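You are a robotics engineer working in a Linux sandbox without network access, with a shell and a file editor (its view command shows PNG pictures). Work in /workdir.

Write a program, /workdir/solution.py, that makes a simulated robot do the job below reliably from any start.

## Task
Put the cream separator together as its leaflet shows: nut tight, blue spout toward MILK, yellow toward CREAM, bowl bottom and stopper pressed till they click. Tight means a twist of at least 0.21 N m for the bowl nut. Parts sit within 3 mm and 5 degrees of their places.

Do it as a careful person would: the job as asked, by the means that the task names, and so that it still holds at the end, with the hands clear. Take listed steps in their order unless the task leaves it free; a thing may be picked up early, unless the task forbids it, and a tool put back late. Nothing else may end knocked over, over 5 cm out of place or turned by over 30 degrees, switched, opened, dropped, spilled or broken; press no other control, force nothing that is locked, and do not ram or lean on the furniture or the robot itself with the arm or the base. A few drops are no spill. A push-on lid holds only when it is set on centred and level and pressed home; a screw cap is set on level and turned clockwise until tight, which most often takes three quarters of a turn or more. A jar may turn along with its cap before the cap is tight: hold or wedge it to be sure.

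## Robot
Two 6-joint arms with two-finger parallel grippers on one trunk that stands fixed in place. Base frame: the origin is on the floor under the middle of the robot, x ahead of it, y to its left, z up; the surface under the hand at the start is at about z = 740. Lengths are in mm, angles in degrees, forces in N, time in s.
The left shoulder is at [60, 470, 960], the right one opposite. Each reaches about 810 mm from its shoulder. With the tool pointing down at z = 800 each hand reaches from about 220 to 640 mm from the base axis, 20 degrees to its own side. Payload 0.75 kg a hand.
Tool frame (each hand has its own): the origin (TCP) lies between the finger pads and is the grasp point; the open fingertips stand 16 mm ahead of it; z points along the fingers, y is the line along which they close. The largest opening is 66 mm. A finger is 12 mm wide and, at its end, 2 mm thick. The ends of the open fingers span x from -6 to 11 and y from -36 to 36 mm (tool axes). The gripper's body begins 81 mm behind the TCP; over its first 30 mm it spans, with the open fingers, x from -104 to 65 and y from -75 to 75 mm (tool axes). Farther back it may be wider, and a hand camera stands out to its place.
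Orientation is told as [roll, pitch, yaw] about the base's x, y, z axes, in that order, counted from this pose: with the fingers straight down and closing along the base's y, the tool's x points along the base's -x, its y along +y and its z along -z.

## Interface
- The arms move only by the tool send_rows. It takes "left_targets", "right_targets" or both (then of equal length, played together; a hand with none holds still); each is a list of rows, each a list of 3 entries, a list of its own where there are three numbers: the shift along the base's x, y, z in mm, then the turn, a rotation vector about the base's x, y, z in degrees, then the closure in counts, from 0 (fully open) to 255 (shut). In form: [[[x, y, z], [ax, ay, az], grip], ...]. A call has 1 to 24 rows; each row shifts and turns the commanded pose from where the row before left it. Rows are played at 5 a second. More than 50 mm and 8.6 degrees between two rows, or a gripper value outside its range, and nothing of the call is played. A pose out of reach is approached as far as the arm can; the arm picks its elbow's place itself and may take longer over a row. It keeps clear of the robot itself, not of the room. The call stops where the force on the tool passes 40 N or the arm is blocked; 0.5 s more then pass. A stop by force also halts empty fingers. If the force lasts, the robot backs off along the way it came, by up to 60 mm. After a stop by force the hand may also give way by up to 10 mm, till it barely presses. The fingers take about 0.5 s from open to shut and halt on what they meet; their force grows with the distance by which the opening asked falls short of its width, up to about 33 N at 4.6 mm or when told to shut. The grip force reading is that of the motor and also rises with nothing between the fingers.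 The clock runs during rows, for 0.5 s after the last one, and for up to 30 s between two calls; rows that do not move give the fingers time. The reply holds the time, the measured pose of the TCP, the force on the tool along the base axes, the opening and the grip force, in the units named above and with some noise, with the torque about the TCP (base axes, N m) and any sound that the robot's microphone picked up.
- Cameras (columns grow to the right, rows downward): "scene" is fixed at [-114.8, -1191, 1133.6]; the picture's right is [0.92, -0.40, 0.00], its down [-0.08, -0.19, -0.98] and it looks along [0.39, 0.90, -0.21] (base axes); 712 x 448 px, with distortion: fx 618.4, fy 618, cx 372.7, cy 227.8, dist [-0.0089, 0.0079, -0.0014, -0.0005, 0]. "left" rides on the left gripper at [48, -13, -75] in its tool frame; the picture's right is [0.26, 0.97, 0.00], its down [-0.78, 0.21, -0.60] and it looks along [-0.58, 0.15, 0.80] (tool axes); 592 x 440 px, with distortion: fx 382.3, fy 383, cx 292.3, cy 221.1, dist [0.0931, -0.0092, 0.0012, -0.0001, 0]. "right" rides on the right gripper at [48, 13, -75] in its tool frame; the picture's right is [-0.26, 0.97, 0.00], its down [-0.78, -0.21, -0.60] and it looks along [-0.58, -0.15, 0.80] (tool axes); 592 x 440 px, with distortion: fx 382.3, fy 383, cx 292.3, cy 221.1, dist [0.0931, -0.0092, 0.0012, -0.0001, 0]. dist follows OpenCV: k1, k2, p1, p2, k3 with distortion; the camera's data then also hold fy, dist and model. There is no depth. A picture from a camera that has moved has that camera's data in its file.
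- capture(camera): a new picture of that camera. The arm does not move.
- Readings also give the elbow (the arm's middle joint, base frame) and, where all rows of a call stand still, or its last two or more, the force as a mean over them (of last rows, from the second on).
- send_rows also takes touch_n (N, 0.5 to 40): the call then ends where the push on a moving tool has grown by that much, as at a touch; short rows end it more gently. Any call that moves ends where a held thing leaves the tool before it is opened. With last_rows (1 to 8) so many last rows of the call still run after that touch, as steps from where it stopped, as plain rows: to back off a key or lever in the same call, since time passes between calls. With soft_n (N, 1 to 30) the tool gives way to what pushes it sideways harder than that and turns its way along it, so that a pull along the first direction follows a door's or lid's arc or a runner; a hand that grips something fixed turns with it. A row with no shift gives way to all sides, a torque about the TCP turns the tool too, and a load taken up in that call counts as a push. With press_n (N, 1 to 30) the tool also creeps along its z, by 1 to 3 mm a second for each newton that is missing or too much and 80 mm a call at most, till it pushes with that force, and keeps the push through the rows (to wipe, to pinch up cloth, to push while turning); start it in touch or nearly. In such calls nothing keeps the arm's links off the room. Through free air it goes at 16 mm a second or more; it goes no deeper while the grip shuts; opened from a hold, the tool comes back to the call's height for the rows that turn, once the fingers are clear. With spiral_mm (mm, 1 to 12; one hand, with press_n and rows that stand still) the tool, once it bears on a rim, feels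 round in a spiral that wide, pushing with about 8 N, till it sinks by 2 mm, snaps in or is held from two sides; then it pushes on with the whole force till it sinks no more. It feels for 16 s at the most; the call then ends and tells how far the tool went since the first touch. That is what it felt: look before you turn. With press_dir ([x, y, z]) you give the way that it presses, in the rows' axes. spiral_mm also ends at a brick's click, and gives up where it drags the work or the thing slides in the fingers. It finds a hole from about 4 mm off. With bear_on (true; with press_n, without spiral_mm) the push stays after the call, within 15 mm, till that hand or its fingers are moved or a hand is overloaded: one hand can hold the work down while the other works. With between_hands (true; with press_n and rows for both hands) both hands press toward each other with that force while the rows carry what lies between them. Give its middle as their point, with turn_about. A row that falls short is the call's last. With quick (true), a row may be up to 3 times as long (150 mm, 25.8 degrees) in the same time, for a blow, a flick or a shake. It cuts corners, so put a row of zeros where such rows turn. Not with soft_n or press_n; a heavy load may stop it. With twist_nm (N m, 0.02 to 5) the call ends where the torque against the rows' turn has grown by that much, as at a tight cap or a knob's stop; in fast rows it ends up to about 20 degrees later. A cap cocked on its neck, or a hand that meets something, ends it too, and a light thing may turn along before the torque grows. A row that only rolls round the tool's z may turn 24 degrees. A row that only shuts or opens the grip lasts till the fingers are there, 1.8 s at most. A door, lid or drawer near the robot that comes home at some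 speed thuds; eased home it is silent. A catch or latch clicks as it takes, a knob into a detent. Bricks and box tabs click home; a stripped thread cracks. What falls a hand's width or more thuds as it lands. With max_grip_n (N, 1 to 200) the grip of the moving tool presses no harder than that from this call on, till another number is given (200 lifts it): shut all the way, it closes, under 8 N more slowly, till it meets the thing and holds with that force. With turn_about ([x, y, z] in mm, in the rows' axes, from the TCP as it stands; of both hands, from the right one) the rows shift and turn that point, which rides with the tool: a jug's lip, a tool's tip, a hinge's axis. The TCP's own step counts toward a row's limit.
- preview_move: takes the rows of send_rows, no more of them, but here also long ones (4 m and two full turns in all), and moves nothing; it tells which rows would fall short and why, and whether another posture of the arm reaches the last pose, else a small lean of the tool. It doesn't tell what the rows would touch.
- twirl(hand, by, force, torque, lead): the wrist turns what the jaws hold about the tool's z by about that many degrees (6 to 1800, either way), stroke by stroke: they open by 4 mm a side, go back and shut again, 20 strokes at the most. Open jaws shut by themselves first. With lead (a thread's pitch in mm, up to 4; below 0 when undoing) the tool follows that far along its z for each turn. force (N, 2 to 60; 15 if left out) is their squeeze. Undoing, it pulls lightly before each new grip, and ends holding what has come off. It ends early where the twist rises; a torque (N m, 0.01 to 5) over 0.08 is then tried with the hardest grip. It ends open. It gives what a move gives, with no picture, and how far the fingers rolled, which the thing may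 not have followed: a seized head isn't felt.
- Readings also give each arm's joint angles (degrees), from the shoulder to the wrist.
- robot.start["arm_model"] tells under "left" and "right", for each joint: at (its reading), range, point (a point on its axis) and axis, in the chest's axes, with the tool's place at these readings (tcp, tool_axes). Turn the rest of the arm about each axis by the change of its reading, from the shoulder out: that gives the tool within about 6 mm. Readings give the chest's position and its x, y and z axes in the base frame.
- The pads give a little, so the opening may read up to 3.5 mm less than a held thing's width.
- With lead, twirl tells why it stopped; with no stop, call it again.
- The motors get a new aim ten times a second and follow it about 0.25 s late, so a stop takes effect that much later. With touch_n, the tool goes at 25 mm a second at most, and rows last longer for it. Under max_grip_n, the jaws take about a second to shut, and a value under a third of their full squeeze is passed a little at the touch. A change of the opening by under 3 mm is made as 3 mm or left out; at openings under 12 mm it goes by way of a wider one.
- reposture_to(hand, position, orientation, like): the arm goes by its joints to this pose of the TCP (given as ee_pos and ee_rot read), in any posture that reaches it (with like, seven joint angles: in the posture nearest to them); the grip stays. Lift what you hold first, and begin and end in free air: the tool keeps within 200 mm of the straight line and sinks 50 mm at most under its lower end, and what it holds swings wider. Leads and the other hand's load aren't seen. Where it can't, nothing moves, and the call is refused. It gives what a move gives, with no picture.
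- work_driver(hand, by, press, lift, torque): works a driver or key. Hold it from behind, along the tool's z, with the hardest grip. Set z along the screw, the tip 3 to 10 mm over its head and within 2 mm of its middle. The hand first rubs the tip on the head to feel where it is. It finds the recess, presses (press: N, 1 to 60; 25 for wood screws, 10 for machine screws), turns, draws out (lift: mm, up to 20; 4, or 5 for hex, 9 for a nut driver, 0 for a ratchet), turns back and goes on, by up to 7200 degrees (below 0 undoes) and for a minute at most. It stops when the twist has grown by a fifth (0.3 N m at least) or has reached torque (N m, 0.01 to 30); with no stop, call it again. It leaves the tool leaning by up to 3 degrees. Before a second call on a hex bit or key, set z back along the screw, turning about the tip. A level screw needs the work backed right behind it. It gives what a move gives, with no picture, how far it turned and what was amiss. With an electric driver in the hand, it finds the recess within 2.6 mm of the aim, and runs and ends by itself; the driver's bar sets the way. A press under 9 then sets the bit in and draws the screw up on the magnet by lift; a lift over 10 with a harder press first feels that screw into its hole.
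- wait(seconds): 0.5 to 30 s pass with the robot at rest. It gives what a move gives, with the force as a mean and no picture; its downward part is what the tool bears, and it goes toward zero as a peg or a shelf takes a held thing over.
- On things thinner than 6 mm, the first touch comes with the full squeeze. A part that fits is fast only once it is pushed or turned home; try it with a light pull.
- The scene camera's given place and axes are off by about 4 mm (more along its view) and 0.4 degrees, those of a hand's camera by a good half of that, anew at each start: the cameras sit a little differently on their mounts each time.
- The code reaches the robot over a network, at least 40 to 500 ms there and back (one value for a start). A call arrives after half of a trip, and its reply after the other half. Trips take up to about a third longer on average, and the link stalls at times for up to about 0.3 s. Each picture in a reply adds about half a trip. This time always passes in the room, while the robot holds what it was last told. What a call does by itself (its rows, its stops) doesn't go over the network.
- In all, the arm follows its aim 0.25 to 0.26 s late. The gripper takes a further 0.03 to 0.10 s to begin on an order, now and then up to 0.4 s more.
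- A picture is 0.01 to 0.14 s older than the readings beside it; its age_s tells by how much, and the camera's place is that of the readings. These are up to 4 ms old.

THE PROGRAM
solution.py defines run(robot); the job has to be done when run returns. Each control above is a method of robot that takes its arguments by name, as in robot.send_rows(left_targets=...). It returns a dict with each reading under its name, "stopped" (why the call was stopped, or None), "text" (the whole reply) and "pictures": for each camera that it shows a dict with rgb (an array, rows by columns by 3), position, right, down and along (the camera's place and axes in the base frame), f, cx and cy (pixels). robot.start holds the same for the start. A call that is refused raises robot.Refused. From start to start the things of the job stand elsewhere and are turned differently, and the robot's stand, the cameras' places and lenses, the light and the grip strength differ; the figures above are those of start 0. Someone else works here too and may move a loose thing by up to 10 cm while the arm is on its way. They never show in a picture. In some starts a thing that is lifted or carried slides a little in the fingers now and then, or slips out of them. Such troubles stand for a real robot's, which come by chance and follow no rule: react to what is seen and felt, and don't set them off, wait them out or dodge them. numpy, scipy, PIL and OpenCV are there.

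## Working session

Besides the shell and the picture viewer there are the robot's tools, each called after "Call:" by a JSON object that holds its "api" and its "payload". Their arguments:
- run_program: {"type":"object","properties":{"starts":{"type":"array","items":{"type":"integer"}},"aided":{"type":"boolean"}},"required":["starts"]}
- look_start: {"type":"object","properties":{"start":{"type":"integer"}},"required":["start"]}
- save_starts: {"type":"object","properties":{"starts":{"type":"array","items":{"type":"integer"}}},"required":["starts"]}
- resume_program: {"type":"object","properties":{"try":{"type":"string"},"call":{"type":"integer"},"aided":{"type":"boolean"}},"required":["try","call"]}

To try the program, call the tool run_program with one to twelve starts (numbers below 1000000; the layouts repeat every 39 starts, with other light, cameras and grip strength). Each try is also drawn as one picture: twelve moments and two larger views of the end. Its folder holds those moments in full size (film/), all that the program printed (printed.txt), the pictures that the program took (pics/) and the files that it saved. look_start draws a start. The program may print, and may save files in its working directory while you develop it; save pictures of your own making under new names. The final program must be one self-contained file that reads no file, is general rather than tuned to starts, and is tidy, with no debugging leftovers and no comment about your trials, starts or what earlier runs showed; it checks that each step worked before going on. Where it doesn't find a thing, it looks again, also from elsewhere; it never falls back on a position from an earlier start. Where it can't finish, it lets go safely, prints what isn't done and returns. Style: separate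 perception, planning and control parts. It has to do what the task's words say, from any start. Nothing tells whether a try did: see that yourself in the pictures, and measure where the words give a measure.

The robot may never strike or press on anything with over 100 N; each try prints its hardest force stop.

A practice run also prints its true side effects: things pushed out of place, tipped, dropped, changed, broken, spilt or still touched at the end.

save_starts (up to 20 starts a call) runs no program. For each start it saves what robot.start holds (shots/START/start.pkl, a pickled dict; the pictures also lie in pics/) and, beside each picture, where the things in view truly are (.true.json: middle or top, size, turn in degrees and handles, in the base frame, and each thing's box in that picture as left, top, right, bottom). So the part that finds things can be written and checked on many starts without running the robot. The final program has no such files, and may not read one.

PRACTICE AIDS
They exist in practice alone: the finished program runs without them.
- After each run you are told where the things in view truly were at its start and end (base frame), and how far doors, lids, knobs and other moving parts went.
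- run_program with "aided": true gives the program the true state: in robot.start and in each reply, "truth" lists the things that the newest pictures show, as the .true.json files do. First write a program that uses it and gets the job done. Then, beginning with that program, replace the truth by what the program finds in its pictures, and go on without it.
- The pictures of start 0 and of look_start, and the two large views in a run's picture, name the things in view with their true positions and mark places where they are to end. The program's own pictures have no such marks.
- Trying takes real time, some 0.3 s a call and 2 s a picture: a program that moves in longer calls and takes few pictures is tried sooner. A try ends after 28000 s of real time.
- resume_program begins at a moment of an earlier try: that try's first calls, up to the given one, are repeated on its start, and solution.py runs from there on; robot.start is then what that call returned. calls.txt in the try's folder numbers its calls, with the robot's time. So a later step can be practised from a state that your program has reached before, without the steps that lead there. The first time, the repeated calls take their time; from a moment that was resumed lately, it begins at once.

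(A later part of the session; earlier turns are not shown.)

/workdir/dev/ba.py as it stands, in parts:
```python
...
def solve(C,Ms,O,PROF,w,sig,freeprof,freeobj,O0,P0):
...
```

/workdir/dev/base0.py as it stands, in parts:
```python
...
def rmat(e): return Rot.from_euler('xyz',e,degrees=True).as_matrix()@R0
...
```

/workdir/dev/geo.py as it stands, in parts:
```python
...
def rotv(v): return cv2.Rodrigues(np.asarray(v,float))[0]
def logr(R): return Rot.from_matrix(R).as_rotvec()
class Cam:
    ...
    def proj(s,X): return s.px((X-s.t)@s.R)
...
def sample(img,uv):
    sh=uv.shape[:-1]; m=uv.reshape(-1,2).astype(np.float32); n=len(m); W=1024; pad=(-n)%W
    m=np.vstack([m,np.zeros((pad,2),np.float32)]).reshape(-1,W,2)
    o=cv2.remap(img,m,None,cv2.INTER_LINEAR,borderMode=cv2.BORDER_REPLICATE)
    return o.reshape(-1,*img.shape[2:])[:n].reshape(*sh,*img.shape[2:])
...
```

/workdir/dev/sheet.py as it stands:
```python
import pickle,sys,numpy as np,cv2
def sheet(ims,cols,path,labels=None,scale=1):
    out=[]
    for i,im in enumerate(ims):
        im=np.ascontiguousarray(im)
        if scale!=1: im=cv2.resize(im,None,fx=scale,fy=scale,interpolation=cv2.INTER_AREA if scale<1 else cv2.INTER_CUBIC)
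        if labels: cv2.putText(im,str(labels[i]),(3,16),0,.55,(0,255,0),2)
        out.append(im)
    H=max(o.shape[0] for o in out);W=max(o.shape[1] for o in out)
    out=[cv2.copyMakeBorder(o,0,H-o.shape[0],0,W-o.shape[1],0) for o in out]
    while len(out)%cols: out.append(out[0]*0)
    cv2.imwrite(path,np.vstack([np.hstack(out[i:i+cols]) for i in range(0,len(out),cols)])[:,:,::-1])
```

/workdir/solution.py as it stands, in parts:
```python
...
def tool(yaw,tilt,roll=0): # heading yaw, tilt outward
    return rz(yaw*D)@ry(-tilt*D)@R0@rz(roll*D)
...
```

View /workdir/pics/a.png

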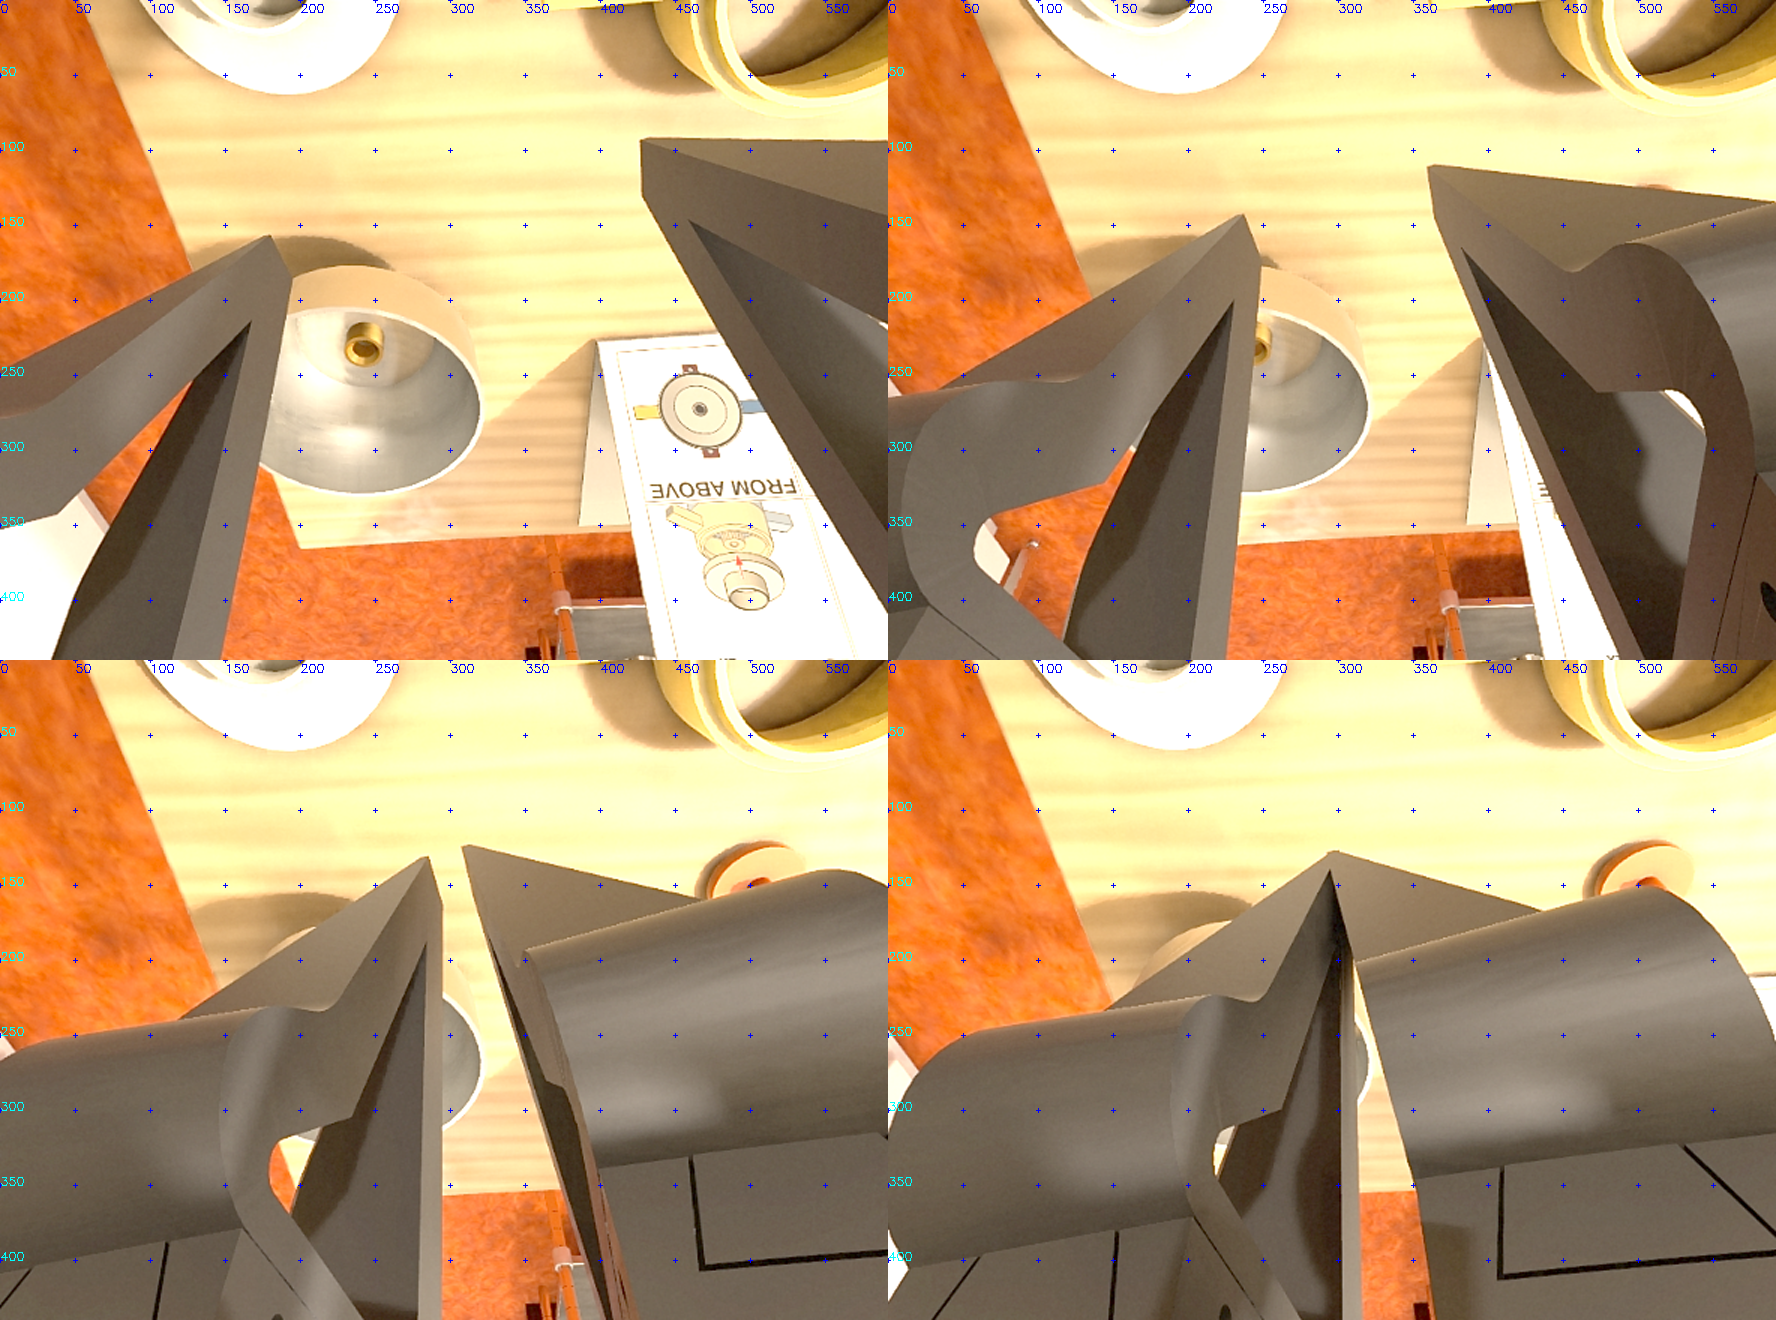

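```bash
cd /workdir; cat > dev/fing.py <<'EOF'
import sys; sys.path.insert(0,'dev')
from sheet import *; from geo import *; from base0 import *
from scipy.optimize import least_squares
np.set_printoptions(precision=2,suppress=True,linewidth=220)
L=pickle.load(open('runs/006_start7/log.pkl','rb'))['log']; P=[e for e in L if e['kind']=='pic']
def nominal(h):
    s=1 if h=='right' else -1
    R=np.array([[-.256*s,.9667,0],[-.776,-.2055*s,-.596],[-.576,-.152*s,.803]]).T; u,_,v=np.linalg.svd(R); return np.array([48,13*s,-75.]),u@v
c=Cam(P[0]['pic']); c.t,c.R=nominal('right')
def tri(obs):
    f=lambda X: np.concatenate([c.proj(np.array([X[0],s*(w/2+X[1]),X[2]]))-uv for w,s,uv in obs]); r=least_squares(f,[0,0,0]); return r.x,np.abs(r.fun).max()
print('A',tri([(66,-1,(180,157)),(66,1,(428,93)),(33.1,-1,(236,143)),(33.1,1,(361,111)),(6.1,-1,(285,131)),(6.1,1,(309,124))]))
print('B',tri([(66,-1,(194,185)),(66,1,(428,129)),(33.1,-1,(249,172)),(33.1,1,(365,145)),(6.1,-1,(295,162)),(6.1,1,(317,157))]))
print('knee',tri([(33.1,-1,(126,253)),(6.1,-1,(219,234)),(0,-1,(244,227)),(33.1,1,(458,181))]))
print('cyl',tri([(6.1,-1,(180,231)),(0,-1,(222,224)),(33.1,1,(495,162)),(6.1,1,(349,194)),(0,1,(311,202))]))
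print('cylend',tri([(6.1,1,(560,140)),(0,1,(510,151)),(0,-1,(55,252))]))
print('cyl low',tri([(6.1,1,(398,338)),(0,1,(352,346)),(6.1,-1,(163,379)),(0,-1,(204,372)),(33.1,1,(578,318)),(33.1,-1,(27,404))]))
def line(obs,X0,z):
    def f(X):
        o=[]
        for w,s,uv in obs:
            pp=c.proj(np.array([[a[0],s*(w/2+a[1]),a[2]] for a in X0+np.linspace(0,1.3,400)[:,None]*(np.r_[X,z]-X0)])); o.append(np.linalg.norm(pp-uv,axis=1).min())
        return o
    r=least_squares(f,[0.,10],diff_step=1e-2,x_scale=1); return r.x,np.abs(r.fun).max()
print('outer',line([(66,-1,(0,244)),(66,1,(591,94)),(33.1,-1,(37,258)),(33.1,1,(591,136)),(6.1,-1,(120,238)),(6.1,1,(469,160))],np.array([6.5,1,15.]),-45))
print('inner',line([(66,-1,(149,439)),(66,1,(591,407)),(33.1,-1,(227,439)),(33.1,1,(500,439)),(6.1,-1,(294,439)),(6.1,1,(404,439))],np.array([-5.5,0,15.]),-45))
for e in(P[0],P[7]):
    h=e['cam']; c0=Cam(e['pic']); R=rmat(e['state'][h+'_ee_rot']); print(R.T@(c0.t-e['state'][h+'_ee_pos']))
T={'left':[],'right':[]}
for s in range(39):
    d=pickle.load(open(f'shots/{s}/start.pkl','rb'))
    for h in T:
        c0=Cam(d['pictures'][h]); R=rmat(d[h+'_ee_rot']); T[h].append(np.r_[R.T@(c0.t-d[h+'_ee_pos']),logr(nominal(h)[1].T@R.T@c0.R)/D,c0.f,c0.c,c0.k[0]])
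for h in T: print(h,np.mean(T[h],0),np.std(T[h],0))
EOF
python3 dev/fing.py
```

```text
A (array([ 1.39,  3.89, 38.38]), np.float64(16.62513297411448))
B (array([-9.93,  3.59, 38.49]), np.float64(15.284269320009855))
knee (array([  6.55,  12.62, -15.96]), np.float64(24.036210849879808))
cyl (array([ 17.72,  10.41, -29.32]), np.float64(44.045093819469116))
cylend (array([ 15.27,  38.22, -23.69]), np.float64(13.406997975133208))
cyl low (array([ 10.96,  11.8 , -49.07]), np.float64(43.12645989917792))
outer (array([20.97, 40.5 ]), np.float64(12.944817439850791))
inner (array([-46.25,  14.53]), np.float64(23.1618468179524))
[ 48.5   13.75 -74.97]
[ 47.77 -12.81 -75.62]
left [ 47.68 -12.57 -75.82  -0.05   0.01  -0.   382.3  383.   292.3  221.1    0.09] [0.29 0.3  0.19 0.05 0.07 0.06 0.   0.   0.   0.   0.  ]
right [ 47.67  12.68 -74.94  -0.06  -0.01  -0.   382.3  383.   292.3  221.1    0.09] [0.98 0.9  0.18 0.05 0.07 0.07 0.   0.   0.   0.   0.  ]
```

```bash
cd /workdir; sed -i "s/^c=Cam(P\[0\]\['pic'\]); c.t,c.R=nominal('right')/c=Cam(P[0]['pic']); c.t,c.R=nominal('right'); c.t+=[0,-3.4,0]/; s/np.array(\[6.5,1,15.\])/np.array([10.5,.5,21.])/; s/np.array(\[-5.5,0,15.\])/np.array([-1.,0,21.])/" dev/fing.py; python3 dev/fing.py | head -8
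python3 - <<'EOF'
import sys; sys.path.insert(0,'dev')
from sheet import *; from geo import *
ims=[]
for h in('left','right'):
    A=np.mean([(pickle.load(open(f'shots/{s}/start.pkl','rb'))['pictures'][h]['rgb'].max(2)<70) for s in range(39)],0)
    ims.append(np.repeat((A*255).astype(np.uint8)[...,None],3,2))
sheet(ims,2,'pics/a.png')
EOF
```

```text
A (array([ 7.9 ,  0.63, 22.35]), np.float64(2.356164023174358))
B (array([-1.8 ,  0.38, 22.45]), np.float64(2.2660939932287647))
knee (array([ 18.47,   6.06, -32.95]), np.float64(6.421973081876274))
cyl (array([ 25.4 ,   6.33, -40.92]), np.float64(16.09106699755884))
cylend (array([ 24.32,  27.42, -37.87]), np.float64(8.683793076503662))
cyl low (array([ 18.65,   7.71, -54.39]), np.float64(11.453129795876094))
outer (array([20.18, 31.69]), np.float64(2.4243672276514125))
inner (array([-29.68,   8.32]), np.float64(6.651400563797394))
```

View /workdir/pics/a.png

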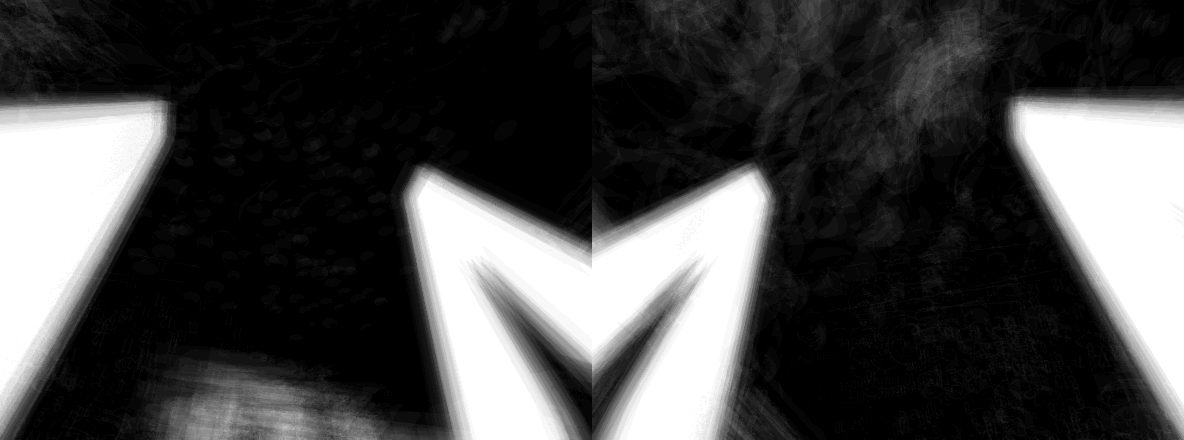

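```bash
cd /workdir; cat > dev/fing2.py <<'EOF'
import sys; sys.path.insert(0,'dev')
from sheet import *; from geo import *; from base0 import *
from scipy.optimize import least_squares
np.set_printoptions(precision=2,suppress=True,linewidth=220)
def nominal(h):
    s=1 if h=='right' else -1
    R=np.array([[-.256*s,.9667,0],[-.776,-.2055*s,-.596],[-.576,-.152*s,.803]]).T; u,_,v=np.linalg.svd(R); return np.array([48,13*s,-75.]),u@v
L=pickle.load(open('runs/006_start7/log.pkl','rb'))['log']; P=[e for e in L if e['kind']=='pic']
sets=[]
for h in('right','left'):
    sets.append((h,[(Cam(e['pic']),e['state'][h+'_opening']) for e in P if e['cam']==h and 10<e['state'][h+'_opening']]))
for s in range(39):
    d=pickle.load(open(f'shots/{s}/start.pkl','rb'))
    for h in('right','left'): sets.append((h,[(Cam(d['pictures'][h]),66.)]))
# outer: A->C ; tip: A2->B ; inner B2->D
F=np.array([[20,31.7,-50],[6,1,16],[6,0,16],[-4,0,16],[-4,0,16],[-20,0,-45.]])
def fpts(F,w):
    X=[];T=[]
    for s in(1,-1):
        for a,b,n,lo,hi in((F[1],F[0],25,.03,.5),(F[2],F[3],8,.15,.85),(F[4],F[5],30,.05,.9)):
            t=np.linspace(lo,hi,n)[:,None]; X.append((a+t*(b-a)+[0,w/2,0])*[1,s,1]); T.append(np.tile((b-a)*[1,s,1]/np.linalg.norm(b-a),(n,1)))
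    return np.vstack(X),np.vstack(T)
def setcam(c,h,x): t,R=nominal(h); c.t=t+x[:3]; c.R=rotv(x[3:]*D)@R
def obs(c,F,w,rng):
    X,T=fpts(F,w); uv=c.proj(X); d=c.proj(X+.1*T)-uv; d/=np.linalg.norm(d,axis=1)[:,None]; nr=d[:,::-1]*[1,-1]
    sg=np.r_[-np.ones(25),np.ones(38),np.ones(25),-np.ones(38)]; nr=nr*sg[:,None]
    o=np.arange(-rng-3,rng+3.1,.5); g=c.rgb.max(2).astype(np.float32); S=sample(cv2.GaussianBlur(g,(0,0),.7),uv[:,None]+o[None,:,None]*nr[:,None])
    if np.median(S[:,0])>np.median(S[:,-1]): S=S[:,::-1]; nr=-nr
    G=(S[:,7:-5]-S[:,5:-7]); sc=G*np.exp(-(S[:,:-12]/70)**4); j=sc[:,1:-1].argmax(1)+1; i=np.arange(len(j)); a,b,e=G[i,j-1],G[i,j],G[i,j+1]
    off=o[j+6]+np.clip(.25*(a-e)/np.minimum(a-2*b+e,-1e-6),-.5,.5); ok=(sc[i,j]>10)&(uv>6).all(1)&(uv<[585,433]).all(1)
    return uv+off[:,None]*nr,nr,ok
xs=np.zeros((len(sets),6)); xs[0,:3]=[0,-3.4,-5]
for it,rng in enumerate((22,16,10,6,4,3,3)):
    OB=[]
    for (h,pics),x in zip(sets,xs):
        o=[]
        for c,w in pics: setcam(c,h,x); o.append(obs(c,F,w,rng))
        OB.append(o)
    def rs(k,x,F):
        h,pics=sets[k]; r=[]
        for (c,w),(uv,nr,ok) in zip(pics,OB[k]): setcam(c,h,x); r.append((((c.proj(fpts(F,w)[0])-uv)*nr).sum(1))[ok])
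        return np.r_[np.concatenate(r),x/[3,3,3,.3,.3,.3]*.5]
    free=[(0,0),(0,1),(1,0),(1,1),(1,2),(2,0),(2,2),(3,0),(3,2),(4,0),(4,1),(5,0),(5,1),(2,1),(3,1)]
    F0=F.copy() if it==0 else F0
    for inner in range(3):
        n=6*len(sets); H=np.zeros((n+len(free),)*2); g=np.zeros(len(H)); allr=[]
        for k in range(len(sets)):
            r=rs(k,xs[k],F); J=[(rs(k,xs[k]+1e-3*np.eye(6)[i],F)-r)/1e-3 for i in range(6)]
            for ij in free: G=F.copy(); G[ij]+=1e-3; J.append((rs(k,xs[k],G)-r)/1e-3)
            J=np.array(J).T; W=1/(1+(r/(rng*.15))**2); W[-6:]=1; ix=np.r_[6*k:6*k+6,n:len(H)]; H[np.ix_(ix,ix)]+=J.T@(J*W[:,None]); g[ix]-=J.T@(W*r); allr.append(r[:-6])
        for i,ij in enumerate(free): w=.02 if ij[0] in(0,5) else 3; H[n+i,n+i]+=w; g[n+i]-=w*(F[ij]-F0[ij])
        d=np.linalg.solve(H,g); xs+=d[:n].reshape(-1,6)
        for i,ij in enumerate(free): F[ij]+=d[n+i]
    print(rng,np.median(np.abs(np.concatenate(allr))),F.round(2).tolist())
print(xs[:2],xs[2+14:2+16]); print(xs[2::2].mean(0),xs[2::2].std(0),xs[3::2].mean(0),xs[3::2].std(0))
print([round(float(np.median(np.abs(r))),2) for r in allr])
ims=[]
for k,j in((0,0),(0,3),(1,2),(9,0)):
    h,pics=sets[k]; c,w=pics[j]; setcam(c,h,xs[k]); im=c.rgb.copy()
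    for u,v in c.proj(fpts(F,w)[0]): cv2.circle(im,(int(round(u)),int(round(v))),1,(0,255,255),-1)
    ims.append(im)
sheet(ims,2,'pics/a.png')
EOF
python3 dev/fing2.py
```

```text
22 0.21655326301579728 [[19.55, 30.34, -50.0], [6.2, 2.37, 16.06], [5.7, -0.31, 16.11], [-2.13, 0.12, 14.68], [-3.74, 0.23, 16.0], [-25.25, 5.51, -45.0]]
16 0.11024711545070442 [[20.15, 29.81, -50.0], [6.49, 2.17, 16.45], [6.13, 0.02, 16.03], [-3.8, -0.05, 15.4], [-3.04, -0.09, 16.0], [-25.2, 6.04, -45.0]]
10 0.09236926486410996 [[20.27, 29.81, -50.0], [6.6, 2.08, 16.56], [5.99, 0.02, 16.05], [-3.98, -0.15, 15.69], [-2.91, -0.11, 16.0], [-25.07, 6.03, -45.0]]
6 0.08555607782468075 [[20.26, 29.84, -50.0], [6.6, 2.07, 16.57], [6.0, 0.02, 16.07], [-3.99, -0.17, 15.67], [-2.9, -0.12, 16.0], [-25.07, 6.03, -45.0]]
4 0.08428007887381987 [[20.26, 29.83, -50.0], [6.6, 2.05, 16.56], [6.0, 0.03, 16.08], [-3.98, -0.16, 15.68], [-2.9, -0.12, 16.0], [-25.06, 6.02, -45.0]]
3 0.08367894249988767 [[20.27, 29.81, -50.0], [6.6, 2.05, 16.56], [6.0, 0.03, 16.08], [-3.98, -0.15, 15.68], [-2.91, -0.11, 16.0], [-25.03, 6.01, -45.0]]
3 0.08058941696068792 [[20.27, 29.82, -50.0], [6.6, 2.05, 16.56], [6.0, 0.03, 16.08], [-3.98, -0.15, 15.68], [-2.91, -0.11, 16.0], [-25.03, 6.01, -45.0]]
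[[-1.49 -3.33 -4.67  0.14 -0.21  0.09]
 [-0.68  3.55 -2.29 -0.26 -0.06 -0.16]] [[-1.44 -3.3  -4.65  0.14 -0.25  0.09]
 [-0.71  3.49 -2.14 -0.28 -0.1  -0.18]]
[-2.6  -0.5   0.47  0.05 -0.02  0.09] [1.64 1.35 2.3  0.15 0.14 0.12] [-1.99  0.06 -0.09 -0.15 -0.04 -0.1 ] [1.83 1.48 2.29 0.13 0.12 0.12]
[0.18, 0.12, 0.08, 0.09, 0.09, 0.06, 0.09, 0.08, 0.06, 0.09, 0.07, 0.08, 0.11, 0.1, 0.06, 0.06, 0.07, 0.07, 0.08, 0.09, 0.07, 0.11, 0.06, 0.1, 0.08, 0.07, 0.07, 0.06, 0.09, 0.08, 0.09, 0.08, 0.07, 0.09, 0.09, 0.06, 0.1, 0.08, 0.08, 0.08, 0.07, 0.07, 0.08, 0.07, 0.07, 0.09, 0.07, 0.06, 0.08, 0.09, 0.08, 0.09, 0.07, 0.08, 0.08, 0.06, 0.08, 0.07, 0.06, 0.06, 0.07, 0.06, 0.09, 0.07, 0.07, 0.05, 0.06, 0.09, 0.08, 0.07, 0.07, 0.08, 0.1, 0.06, 0.09, 0.07, 0.09, 0.08, 0.08, 0.07]
```

View /workdir/pics/a.png

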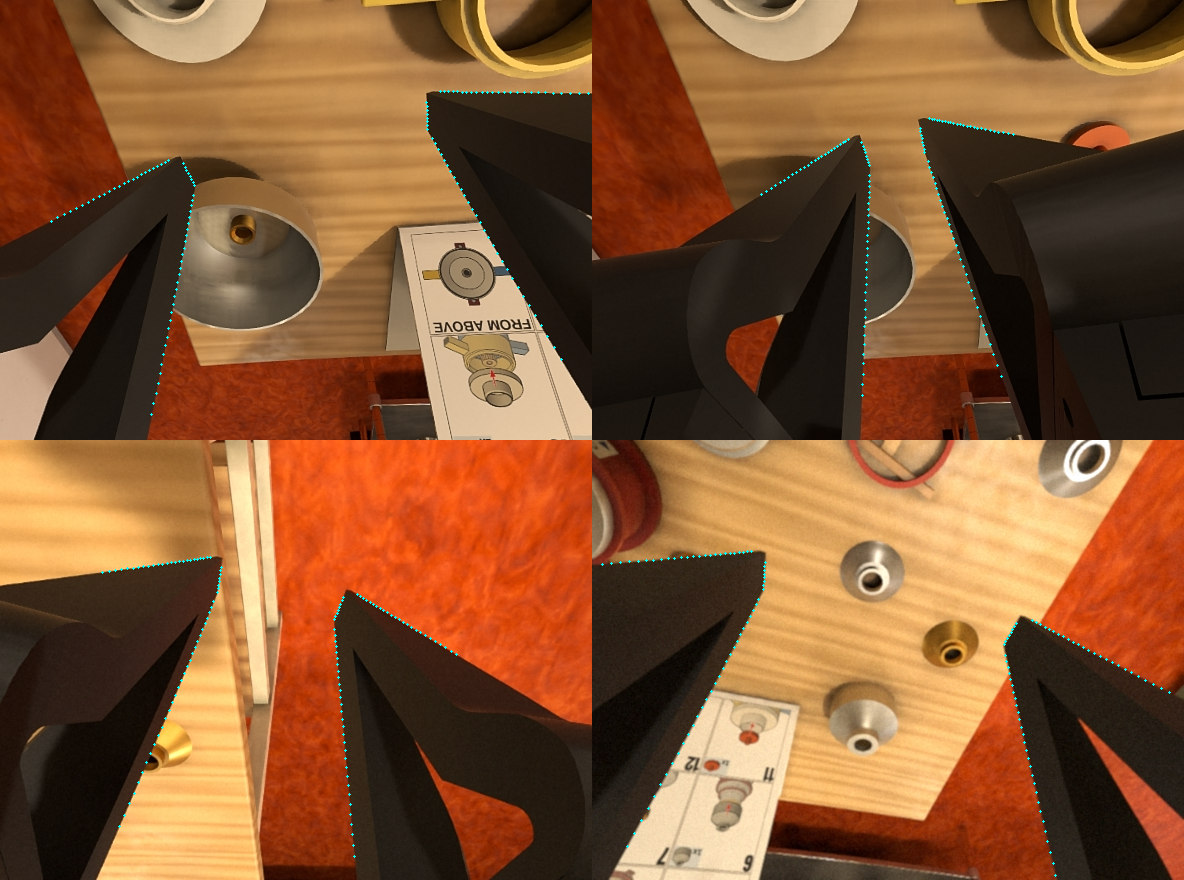

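```bash
cd /workdir
mkdir -p src; cat > src/10_geometry.py <<'EOF'
import itertools
from dataclasses import dataclass, field

import cv2
import numpy as np
from scipy import fft
from scipy.spatial.transform import Rotation

DEG = np.pi / 180
UP = np.array([0.0, 0.0, 1.0])
TABLE = 740.0
HANDS = ("right", "left")


class Trouble(Exception):
    """A step did not work out; the text says what was seen or felt."""


# ======================================================================================
# Geometry: poses are 4 x 4 matrices in mm, angles are radians
# ======================================================================================

def unit(v):
    return v / np.maximum(np.linalg.norm(v, axis=-1, keepdims=True), 1e-12)


def turn(axis, angle):
    """Rotation about coordinate axis 0, 1 or 2; the angle may be an array."""
    angle = np.asarray(angle, float)
    i, j = (axis + 1) % 3, (axis + 2) % 3
    m = np.zeros(angle.shape + (4, 4))
    m[..., axis, axis] = m[..., 3, 3] = 1
    m[..., i, i] = m[..., j, j] = np.cos(angle)
    m[..., j, i] = np.sin(angle)
    m[..., i, j] = -m[..., j, i]
    return m


def pose(position=(0, 0, 0), rotation=None):
    m = np.eye(4)
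    m[:3, 3] = position
    if rotation is not None:
        m[:3, :3] = rotation[:3, :3]
    return m


def shift(x=0.0, y=0.0, z=0.0):
    return pose((x, y, z))


def from_rotvec(v):
    return cv2.Rodrigues(np.asarray(v, float))[0]


def to_rotvec(m):
    return Rotation.from_matrix(m[..., :3, :3]).as_rotvec()


def small_pose(twist):
    return pose(twist[:3], from_rotvec(twist[3:]))


def inverse(m):
    return np.linalg.inv(m)


def apply(m, points):
    return points @ np.swapaxes(m[..., :3, :3], -1, -2) + (m[:3, 3] if m.ndim == 2 else m[..., None, :3, 3])


def nudged(m, twist):
    """The pose shifted, and turned about its own origin, along the outer axes."""
    return pose(m[:3, 3] + twist[:3], from_rotvec(twist[3:]) @ m[:3, :3])


def difference(a, b):
    """The twist that nudges b onto a."""
    return np.r_[a[:3, 3] - b[:3, 3], to_rotvec(a[:3, :3] @ b[:3, :3].T)]


def aimed(m, axis):
    """The pose turned the shortest way so that its z lies along the axis."""
    normal = np.cross(m[:3, 2], axis)
    angle = np.arctan2(np.linalg.norm(normal), m[:3, 2] @ axis)
    return nudged(m, np.r_[0, 0, 0, unit(normal) * angle])


def lean(m):
    return np.arccos(np.clip(m[2, 2], -1, 1))


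def heading(v):
    return np.arctan2(v[1], v[0])


def wrap(angle):
    return (angle + np.pi) % (2 * np.pi) - np.pi


def orthonormal(m):
    u, _, v = np.linalg.svd(m)
    return u @ v


def pointing_down(yaw=0.0, tilt=0.0):
    """A hand that faces along yaw, with its fingers tilted from straight down towards that side."""
    return turn(2, yaw) @ turn(1, np.pi - tilt)


# ======================================================================================
# Arm model
# ======================================================================================

FINGERTIPS = shift(4.0, 0.0, 16.0)


class ArmModel:
    """Kinematics of one arm: as its motors read it, and corrected by what its camera has seen.

    The hand frame has the tool's axes and its origin midway between the fingertips' ends. The errors are:
    shift (3) and tilt (2) of the arm's foot, joint zeros (6), sag of three joints, and the hand's seat (6).
    """

    SPREAD = np.r_[8, 8, 6, np.array([0.6, 0.6, 0.7, 1, 1, 2.5, 2.5, 2.5, 0.3, 0.3, 0.3]) * DEG,
                   0.7, 0.7, 0.7, np.full(3, 0.3 * DEG)]
    SAGGING = [1, 2, 4]

    def __init__(self, description, chest):
        points = np.array(description["point"]) + chest
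        upper = points[3] - points[1]
        self.shoulder = points[1]
        self.upper = np.linalg.norm(upper)
        self.fore = np.linalg.norm(points[5] - points[3])
        self.tool = np.linalg.norm(description["tcp"] + chest - points[5])
        ahead = unit((points[5] - points[1]) * [1, 1, 0])
        self.crank = np.arctan2(upper @ ahead, upper[2]) - description["at"][1] * DEG
        self.limits = np.delete(np.array(description["range"]), 2, axis=0) * DEG
        self.errors = np.zeros(len(self.SPREAD))

    def frames(self, q):
        """The frames of the six joints and of the tool, as read."""
        waist = pose(self.shoulder) @ turn(2, q[..., 0])
        shoulder = waist @ turn(1, q[..., 1])
        upper = shift(self.upper * np.sin(self.crank), 0, self.upper * np.cos(self.crank))
        elbow = shoulder @ upper @ turn(1, q[..., 2])
        forearm = elbow @ shift(z=self.fore) @ turn(2, q[..., 3])
        wrist = forearm @ turn(1, q[..., 4])
        flange = wrist @ turn(2, q[..., 5])
        return waist, shoulder, elbow, forearm, wrist, flange, flange @ shift(z=self.tool)

    def read_pose(self, q):
        return self.frames(q)[-1]

    def read_joints(self, tool):
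        """Joint angles for tool poses, with the elbow up and the wrist bent down; NaN out of reach."""
        wrist = tool[..., :3, 3] - self.tool * tool[..., :3, 2] - self.shoulder
        out, span = np.hypot(wrist[..., 0], wrist[..., 1]), np.linalg.norm(wrist, axis=-1)
        slope = np.arctan2(out, wrist[..., 2])
        with np.errstate(invalid="ignore"):
            upper = slope - np.arccos((span ** 2 + self.upper ** 2 - self.fore ** 2) / (2 * span * self.upper))
            fore = slope + np.arccos((span ** 2 + self.fore ** 2 - self.upper ** 2) / (2 * span * self.fore))
        waist = np.arctan2(wrist[..., 1], wrist[..., 0])
        m = turn(1, -fore) @ turn(2, -waist) @ tool
        return np.stack([waist, upper - self.crank, fore - upper + self.crank,
                         np.arctan2(m[..., 1, 2], m[..., 0, 2]), np.arccos(np.clip(m[..., 2, 2], -1, 1)),
                         np.arctan2(m[..., 2, 1], -m[..., 2, 0])], axis=-1)

    def _loads(self, q):
        """Gravity's torque on shoulder, elbow and wrist, each as a share of about its largest."""
        upper, fore = np.sin(q[..., 1] + self.crank), q[..., 1] + q[..., 2]
        hand = np.sin(fore) * np.cos(q[..., 4]) + np.cos(fore) * np.sin(q[..., 4]) * np.cos(q[..., 3])
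        return np.stack([upper + 0.65 * np.sin(fore) + 0.15 * hand, np.sin(fore) + 0.25 * hand, hand], axis=-1)

    def _slack(self, q):
        slack = np.zeros(q.shape) + self.errors[5:11]
        slack[..., self.SAGGING] += self.errors[11:14] * self._loads(q)
        return slack

    def _ends(self):
        foot = pose(self.shoulder) @ small_pose(np.r_[self.errors[:5], 0]) @ pose(-self.shoulder)
        return foot, FINGERTIPS @ small_pose(self.errors[14:])

    def hand_pose(self, q):
        """Where the hand truly is at these readings."""
        foot, seat = self._ends()
        return foot @ self.read_pose(q + self._slack(q)) @ seat

    def joints(self, hand):
        """The readings at which the hand is truly at these poses."""
        foot, seat = self._ends()
        q = self.read_joints(inverse(foot) @ hand @ inverse(seat))
        return q - self._slack(q)

    def joint_twists(self, q):
        """Per joint: the motion of the point at the base frame's origin, and the turn, per radian."""
        frames = self.frames(q)
        axes = np.stack([f[..., :3, k] for f, k in zip(frames, (2, 1, 1, 2, 1, 2))], axis=-2)
        points = np.stack([f[..., :3, 3] for f in frames[:6]], axis=-2)
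        return np.concatenate([np.cross(points, axes), axes], axis=-1)

    def jacobian(self, q, point):
        twists = self.joint_twists(q)
        return np.c_[twists[:, :3] + np.cross(twists[:, 3:], point), twists[:, 3:]].T

    def error_twists(self, q):
        """The same for each of the model's errors, for a stack of postures."""
        joints, hand = self.joint_twists(q + self._slack(q)), self.hand_pose(q)
        twists = np.zeros((len(q), len(self.errors), 6))
        twists[:, :3, :3] = np.eye(3)
        twists[:, 3:5] = np.c_[np.cross(self.shoulder, np.eye(3)[:2]), np.eye(3)[:2]]
        twists[:, 5:11] = joints
        twists[:, 11:14] = joints[:, self.SAGGING] * self._loads(q)[..., None]
        axes = np.swapaxes(hand[:, :3, :3], 1, 2)
        twists[:, 14:17, :3] = axes
        twists[:, 17:] = np.concatenate([np.cross(hand[:, None, :3, 3], axes), axes], axis=-1)
        return twists

    def room(self, q):
        """The least angle left to a joint's end, to the stretched elbow or to the straight wrist."""
        low, high = self.limits.T.copy()
        low[2], low[4] = self.crank + 8 * DEG, 8 * DEG
        return np.nan_to_num(np.minimum(q - low, high - q).min(axis=-1), nan=-1.0)
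EOF
cat > src/50_control.py <<'EOF'


# ======================================================================================
# Control: one arm
# ======================================================================================

class Link:
    """The line to the robot; keeps the newest readings."""

    def __init__(self, robot):
        self.robot = robot
        self.readings = robot.start

    def call(self, control, **arguments):
        try:
            reply = getattr(self.robot, control)(**arguments)
        except self.robot.Refused as refusal:
            raise Trouble(f"the robot refused {control}: {refusal}") from refusal
        if "time_s" in reply:
            self.readings = reply
        return reply


class Arm:
    """Moves one hand to true poses.

    A joint only starts once its command leads it by its friction band. The arm keeps count of each joint's lead,
    adds the band in the direction of travel, and learns the bands from where the joints come to rest.
    """

    BAND = np.array([0.18, 0.85, 0.6, 0.3, 0.3, 0.35]) * DEG
    SCATTER = np.array([0.05, 0.12, 0.15, 0.1, 0.12, 0.1]) * DEG
    STILL = np.array([0.015, 0.02, 0.03, 0.06, 0.05, 0.15]) * DEG
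    FULL_OPENING = 66.0

    def __init__(self, link, side):
        start = link.robot.start
        self.link, self.side = link, side
        self.model = ArmModel(start["arm_model"][side], np.array(start["chest position"]))
        self.grip = 0
        self.q = self._read_joints()
        self.lead = np.zeros(6)
        self.band = self.BAND.copy()
        self.doubt = np.array([np.diag([(0.4 * DEG) ** 2, (0.3 * b) ** 2]) for b in self.band])

    def reading(self, name):
        return self.link.readings[f"{self.side}_{name}"]

    def read_pose(self):
        rotation = Rotation.from_euler("xyz", self.reading("ee_rot"), degrees=True).as_matrix()
        return pose(self.reading("ee_pos"), rotation) @ pointing_down()

    def _read_joints(self):
        return self.model.read_joints(self.read_pose())

    @property
    def pose(self):
        return self.model.hand_pose(self.q)

    @property
    def opening(self):
        return self.reading("opening")

    def refresh(self):
        """Takes in what the joints have crept since this arm's last call."""
        q = self._read_joints()
        self.lead -= wrap(q - self.q)
        self.q = q

    def _rows(self, commands):
        """Rows that take the command from where it stands through these joint angles."""
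        tools = self.model.read_pose(np.vstack([self.q + self.lead, commands]))
        rows = []
        for before, after in zip(tools, tools[1:]):
            step = difference(after, before) / [1, 1, 1, DEG, DEG, DEG]
            count = int(max(np.linalg.norm(step[:3]) / 48, np.linalg.norm(step[3:]) / 8.3)) + 1
            rows += [[(step[:3] / count).tolist(), (step[3:] / count).tolist(), self.grip]] * count
        return rows

    def command(self, commands, **options):
        """Plays joint commands as they are. Returns why the arm stopped early, or None."""
        rows, stop = self._rows(commands), None
        for first in range(0, len(rows), 24):
            reply = self.link.call("send_rows", **{self.side + "_targets": rows[first:first + 24]}, **options)
            stop = reply["stopped"] or next((str(reply[key]) for key in reply if "out of reach" in key), None)
            if stop:
                self.lose_count()
                return stop
        self.q = self._read_joints()
        self.lead = wrap(commands[-1] - self.q)
        return None

    def lose_count(self):
        """After a stop, or a move that the robot made by itself, the command's place is not known."""
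        self.q = self._read_joints()
        self.lead = np.zeros(6)
        self.doubt[:, 0, 0] += (1.5 * DEG) ** 2

    def follow(self, path, free=True):
        """Runs through joint angles. With free, nothing but friction is taken to hold the joints back."""
        self.refresh()
        start, lead, mark = self.q, self.lead.copy(), self.q.copy()
        way, since, commands = np.zeros(6), self.q.copy(), []
        for q in path:
            moves = np.abs(q - mark) > self.STILL
            new_way = np.where(moves, np.sign(q - mark), way)
            since = np.where(new_way != way, mark, since)
            way, mark = new_way, np.where(moves, q, mark)
            pushing = way * np.clip(way * lead, self.band, self.band + (3 * self.SCATTER if free else np.inf))
            lead = np.where(moves, pushing, lead)
            commands.append(mark + lead)
        stop = self.command(np.array(commands))
        if free and not stop:
            self._learn(start, way, sliding=way * (self.q - since) > 3 * self.SCATTER)
        return stop

    def _learn(self, start, way, sliding):
        """A joint that has just slid trails its command by its band: a Kalman step for lead and band."""
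        self.doubt[:, 0, 0] += (0.3 * self.BAND * min(np.abs(self.q - start).max() / (20 * DEG), 1) + 0.02 * DEG) ** 2
        self.doubt[:, 1, 1] += (0.03 * self.BAND) ** 2
        for j in np.flatnonzero(sliding):
            row = np.array([1.0, -way[j]])
            gain = self.doubt[j] @ row / (row @ self.doubt[j] @ row + self.SCATTER[j] ** 2)
            state = np.array([self.lead[j], self.band[j]])
            self.lead[j], self.band[j] = state - gain * (row @ state)
            self.doubt[j] -= np.outer(gain, row @ self.doubt[j])
        self.band = np.clip(self.band, 0.3 * self.BAND, 3 * self.BAND)

    @staticmethod
    def _shares(count):
        """Shares of a way in even steps that shorten at the end."""
        steps = np.r_[np.ones(count - 1), 0.65, 0.35] if count > 1 else np.ones(1)
        return np.cumsum(steps) / steps.sum()

    def line(self, goal, step=25.0, free=True):
        """A straight move of the hand."""
        self.refresh()
        start = self.pose
        way = difference(goal, start)
        count = int(max(np.linalg.norm(way[:3]) / step, np.linalg.norm(way[3:]) / (5 * DEG))) + 1
        path = self.model.joints(np.array([nudged(start, way * s) for s in self._shares(count)]))
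        if np.isnan(path).any():
            raise Trouble(f"the {self.side} arm can't reach along that line")
        return self.follow(path, free)

    def swing(self, postures):
        """A move through postures, straight in joint space from each to the next."""
        self.refresh()
        path, last = [], self.q
        for q in postures:
            way = difference(self.model.read_pose(q), self.model.read_pose(last))
            count = int(max(np.linalg.norm(way[:3]) / 32, np.linalg.norm(way[3:]) / (6.5 * DEG),
                            np.abs(q - last).max() / (7 * DEG))) + 1
            path += [last + (q - last) * s for s in self._shares(count)]
            last = q
        return self.follow(path)

    def set_opening(self, opening, **options):
        self.refresh()
        self.grip = int(np.clip(round(255 * (1 - opening / self.FULL_OPENING)), 0, 255))
        return self.command(np.array([self.q + self.lead]), **options)
EOF
cat > dev/e3.py <<'EOF'


import pickle
def survey_poses(arm):
    s=1 if arm.side=='right' else -1
    L=[(-25,260,-15,20),(15,260,-20,-20),(55,270,-15,15),(56,440,-15,-15),(33,440,-5,10),(10,440,-15,-15),(-12,440,-5,10)] if s==1 else [(25,280,-15,20),(60,280,-20,-20),(58,440,-15,15),(35,440,-5,-10),(12,440,-15,15)]
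    for hd,r,tilt,roll in L:
        hd=hd*s*DEG; H=pointing_down(hd,tilt*DEG)@turn(2,roll*DEG)
        cam=np.r_[arm.model.shoulder[:2]+r*np.array([np.cos(hd),np.sin(hd)]),TABLE+300]
        yield pose(cam-H[:3,:3]@[44,13*s,-91],H)
def run(robot):
    link=Link(robot); arms={h:Arm(link,h) for h in HANDS}; log=[]
    def park(a): return a.model.joints(pose(a.model.shoulder+[260,0,30],pointing_down(0,0)))
    arms['left'].swing([park(arms['left'])])
    for h,a in arms.items():
        for H in survey_poses(a):
            q=a.model.joints(H); st=a.swing([q]); e=difference(a.pose,H)
            r=link.call('capture',camera=h); log.append(dict(cam=h,pic=r['pictures'][h],state=link.readings,err=e,band=a.band.copy(),stop=st,room=a.model.room(q)))
        a.swing([park(a)])
    pickle.dump(dict(start=robot.start,log=log),open('log.pkl','wb'))
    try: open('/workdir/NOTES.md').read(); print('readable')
    except Exception as e: print(e)
EOF
cat src/10_geometry.py src/50_control.py dev/e3.py > solution.py
```

```text
(no output)
```

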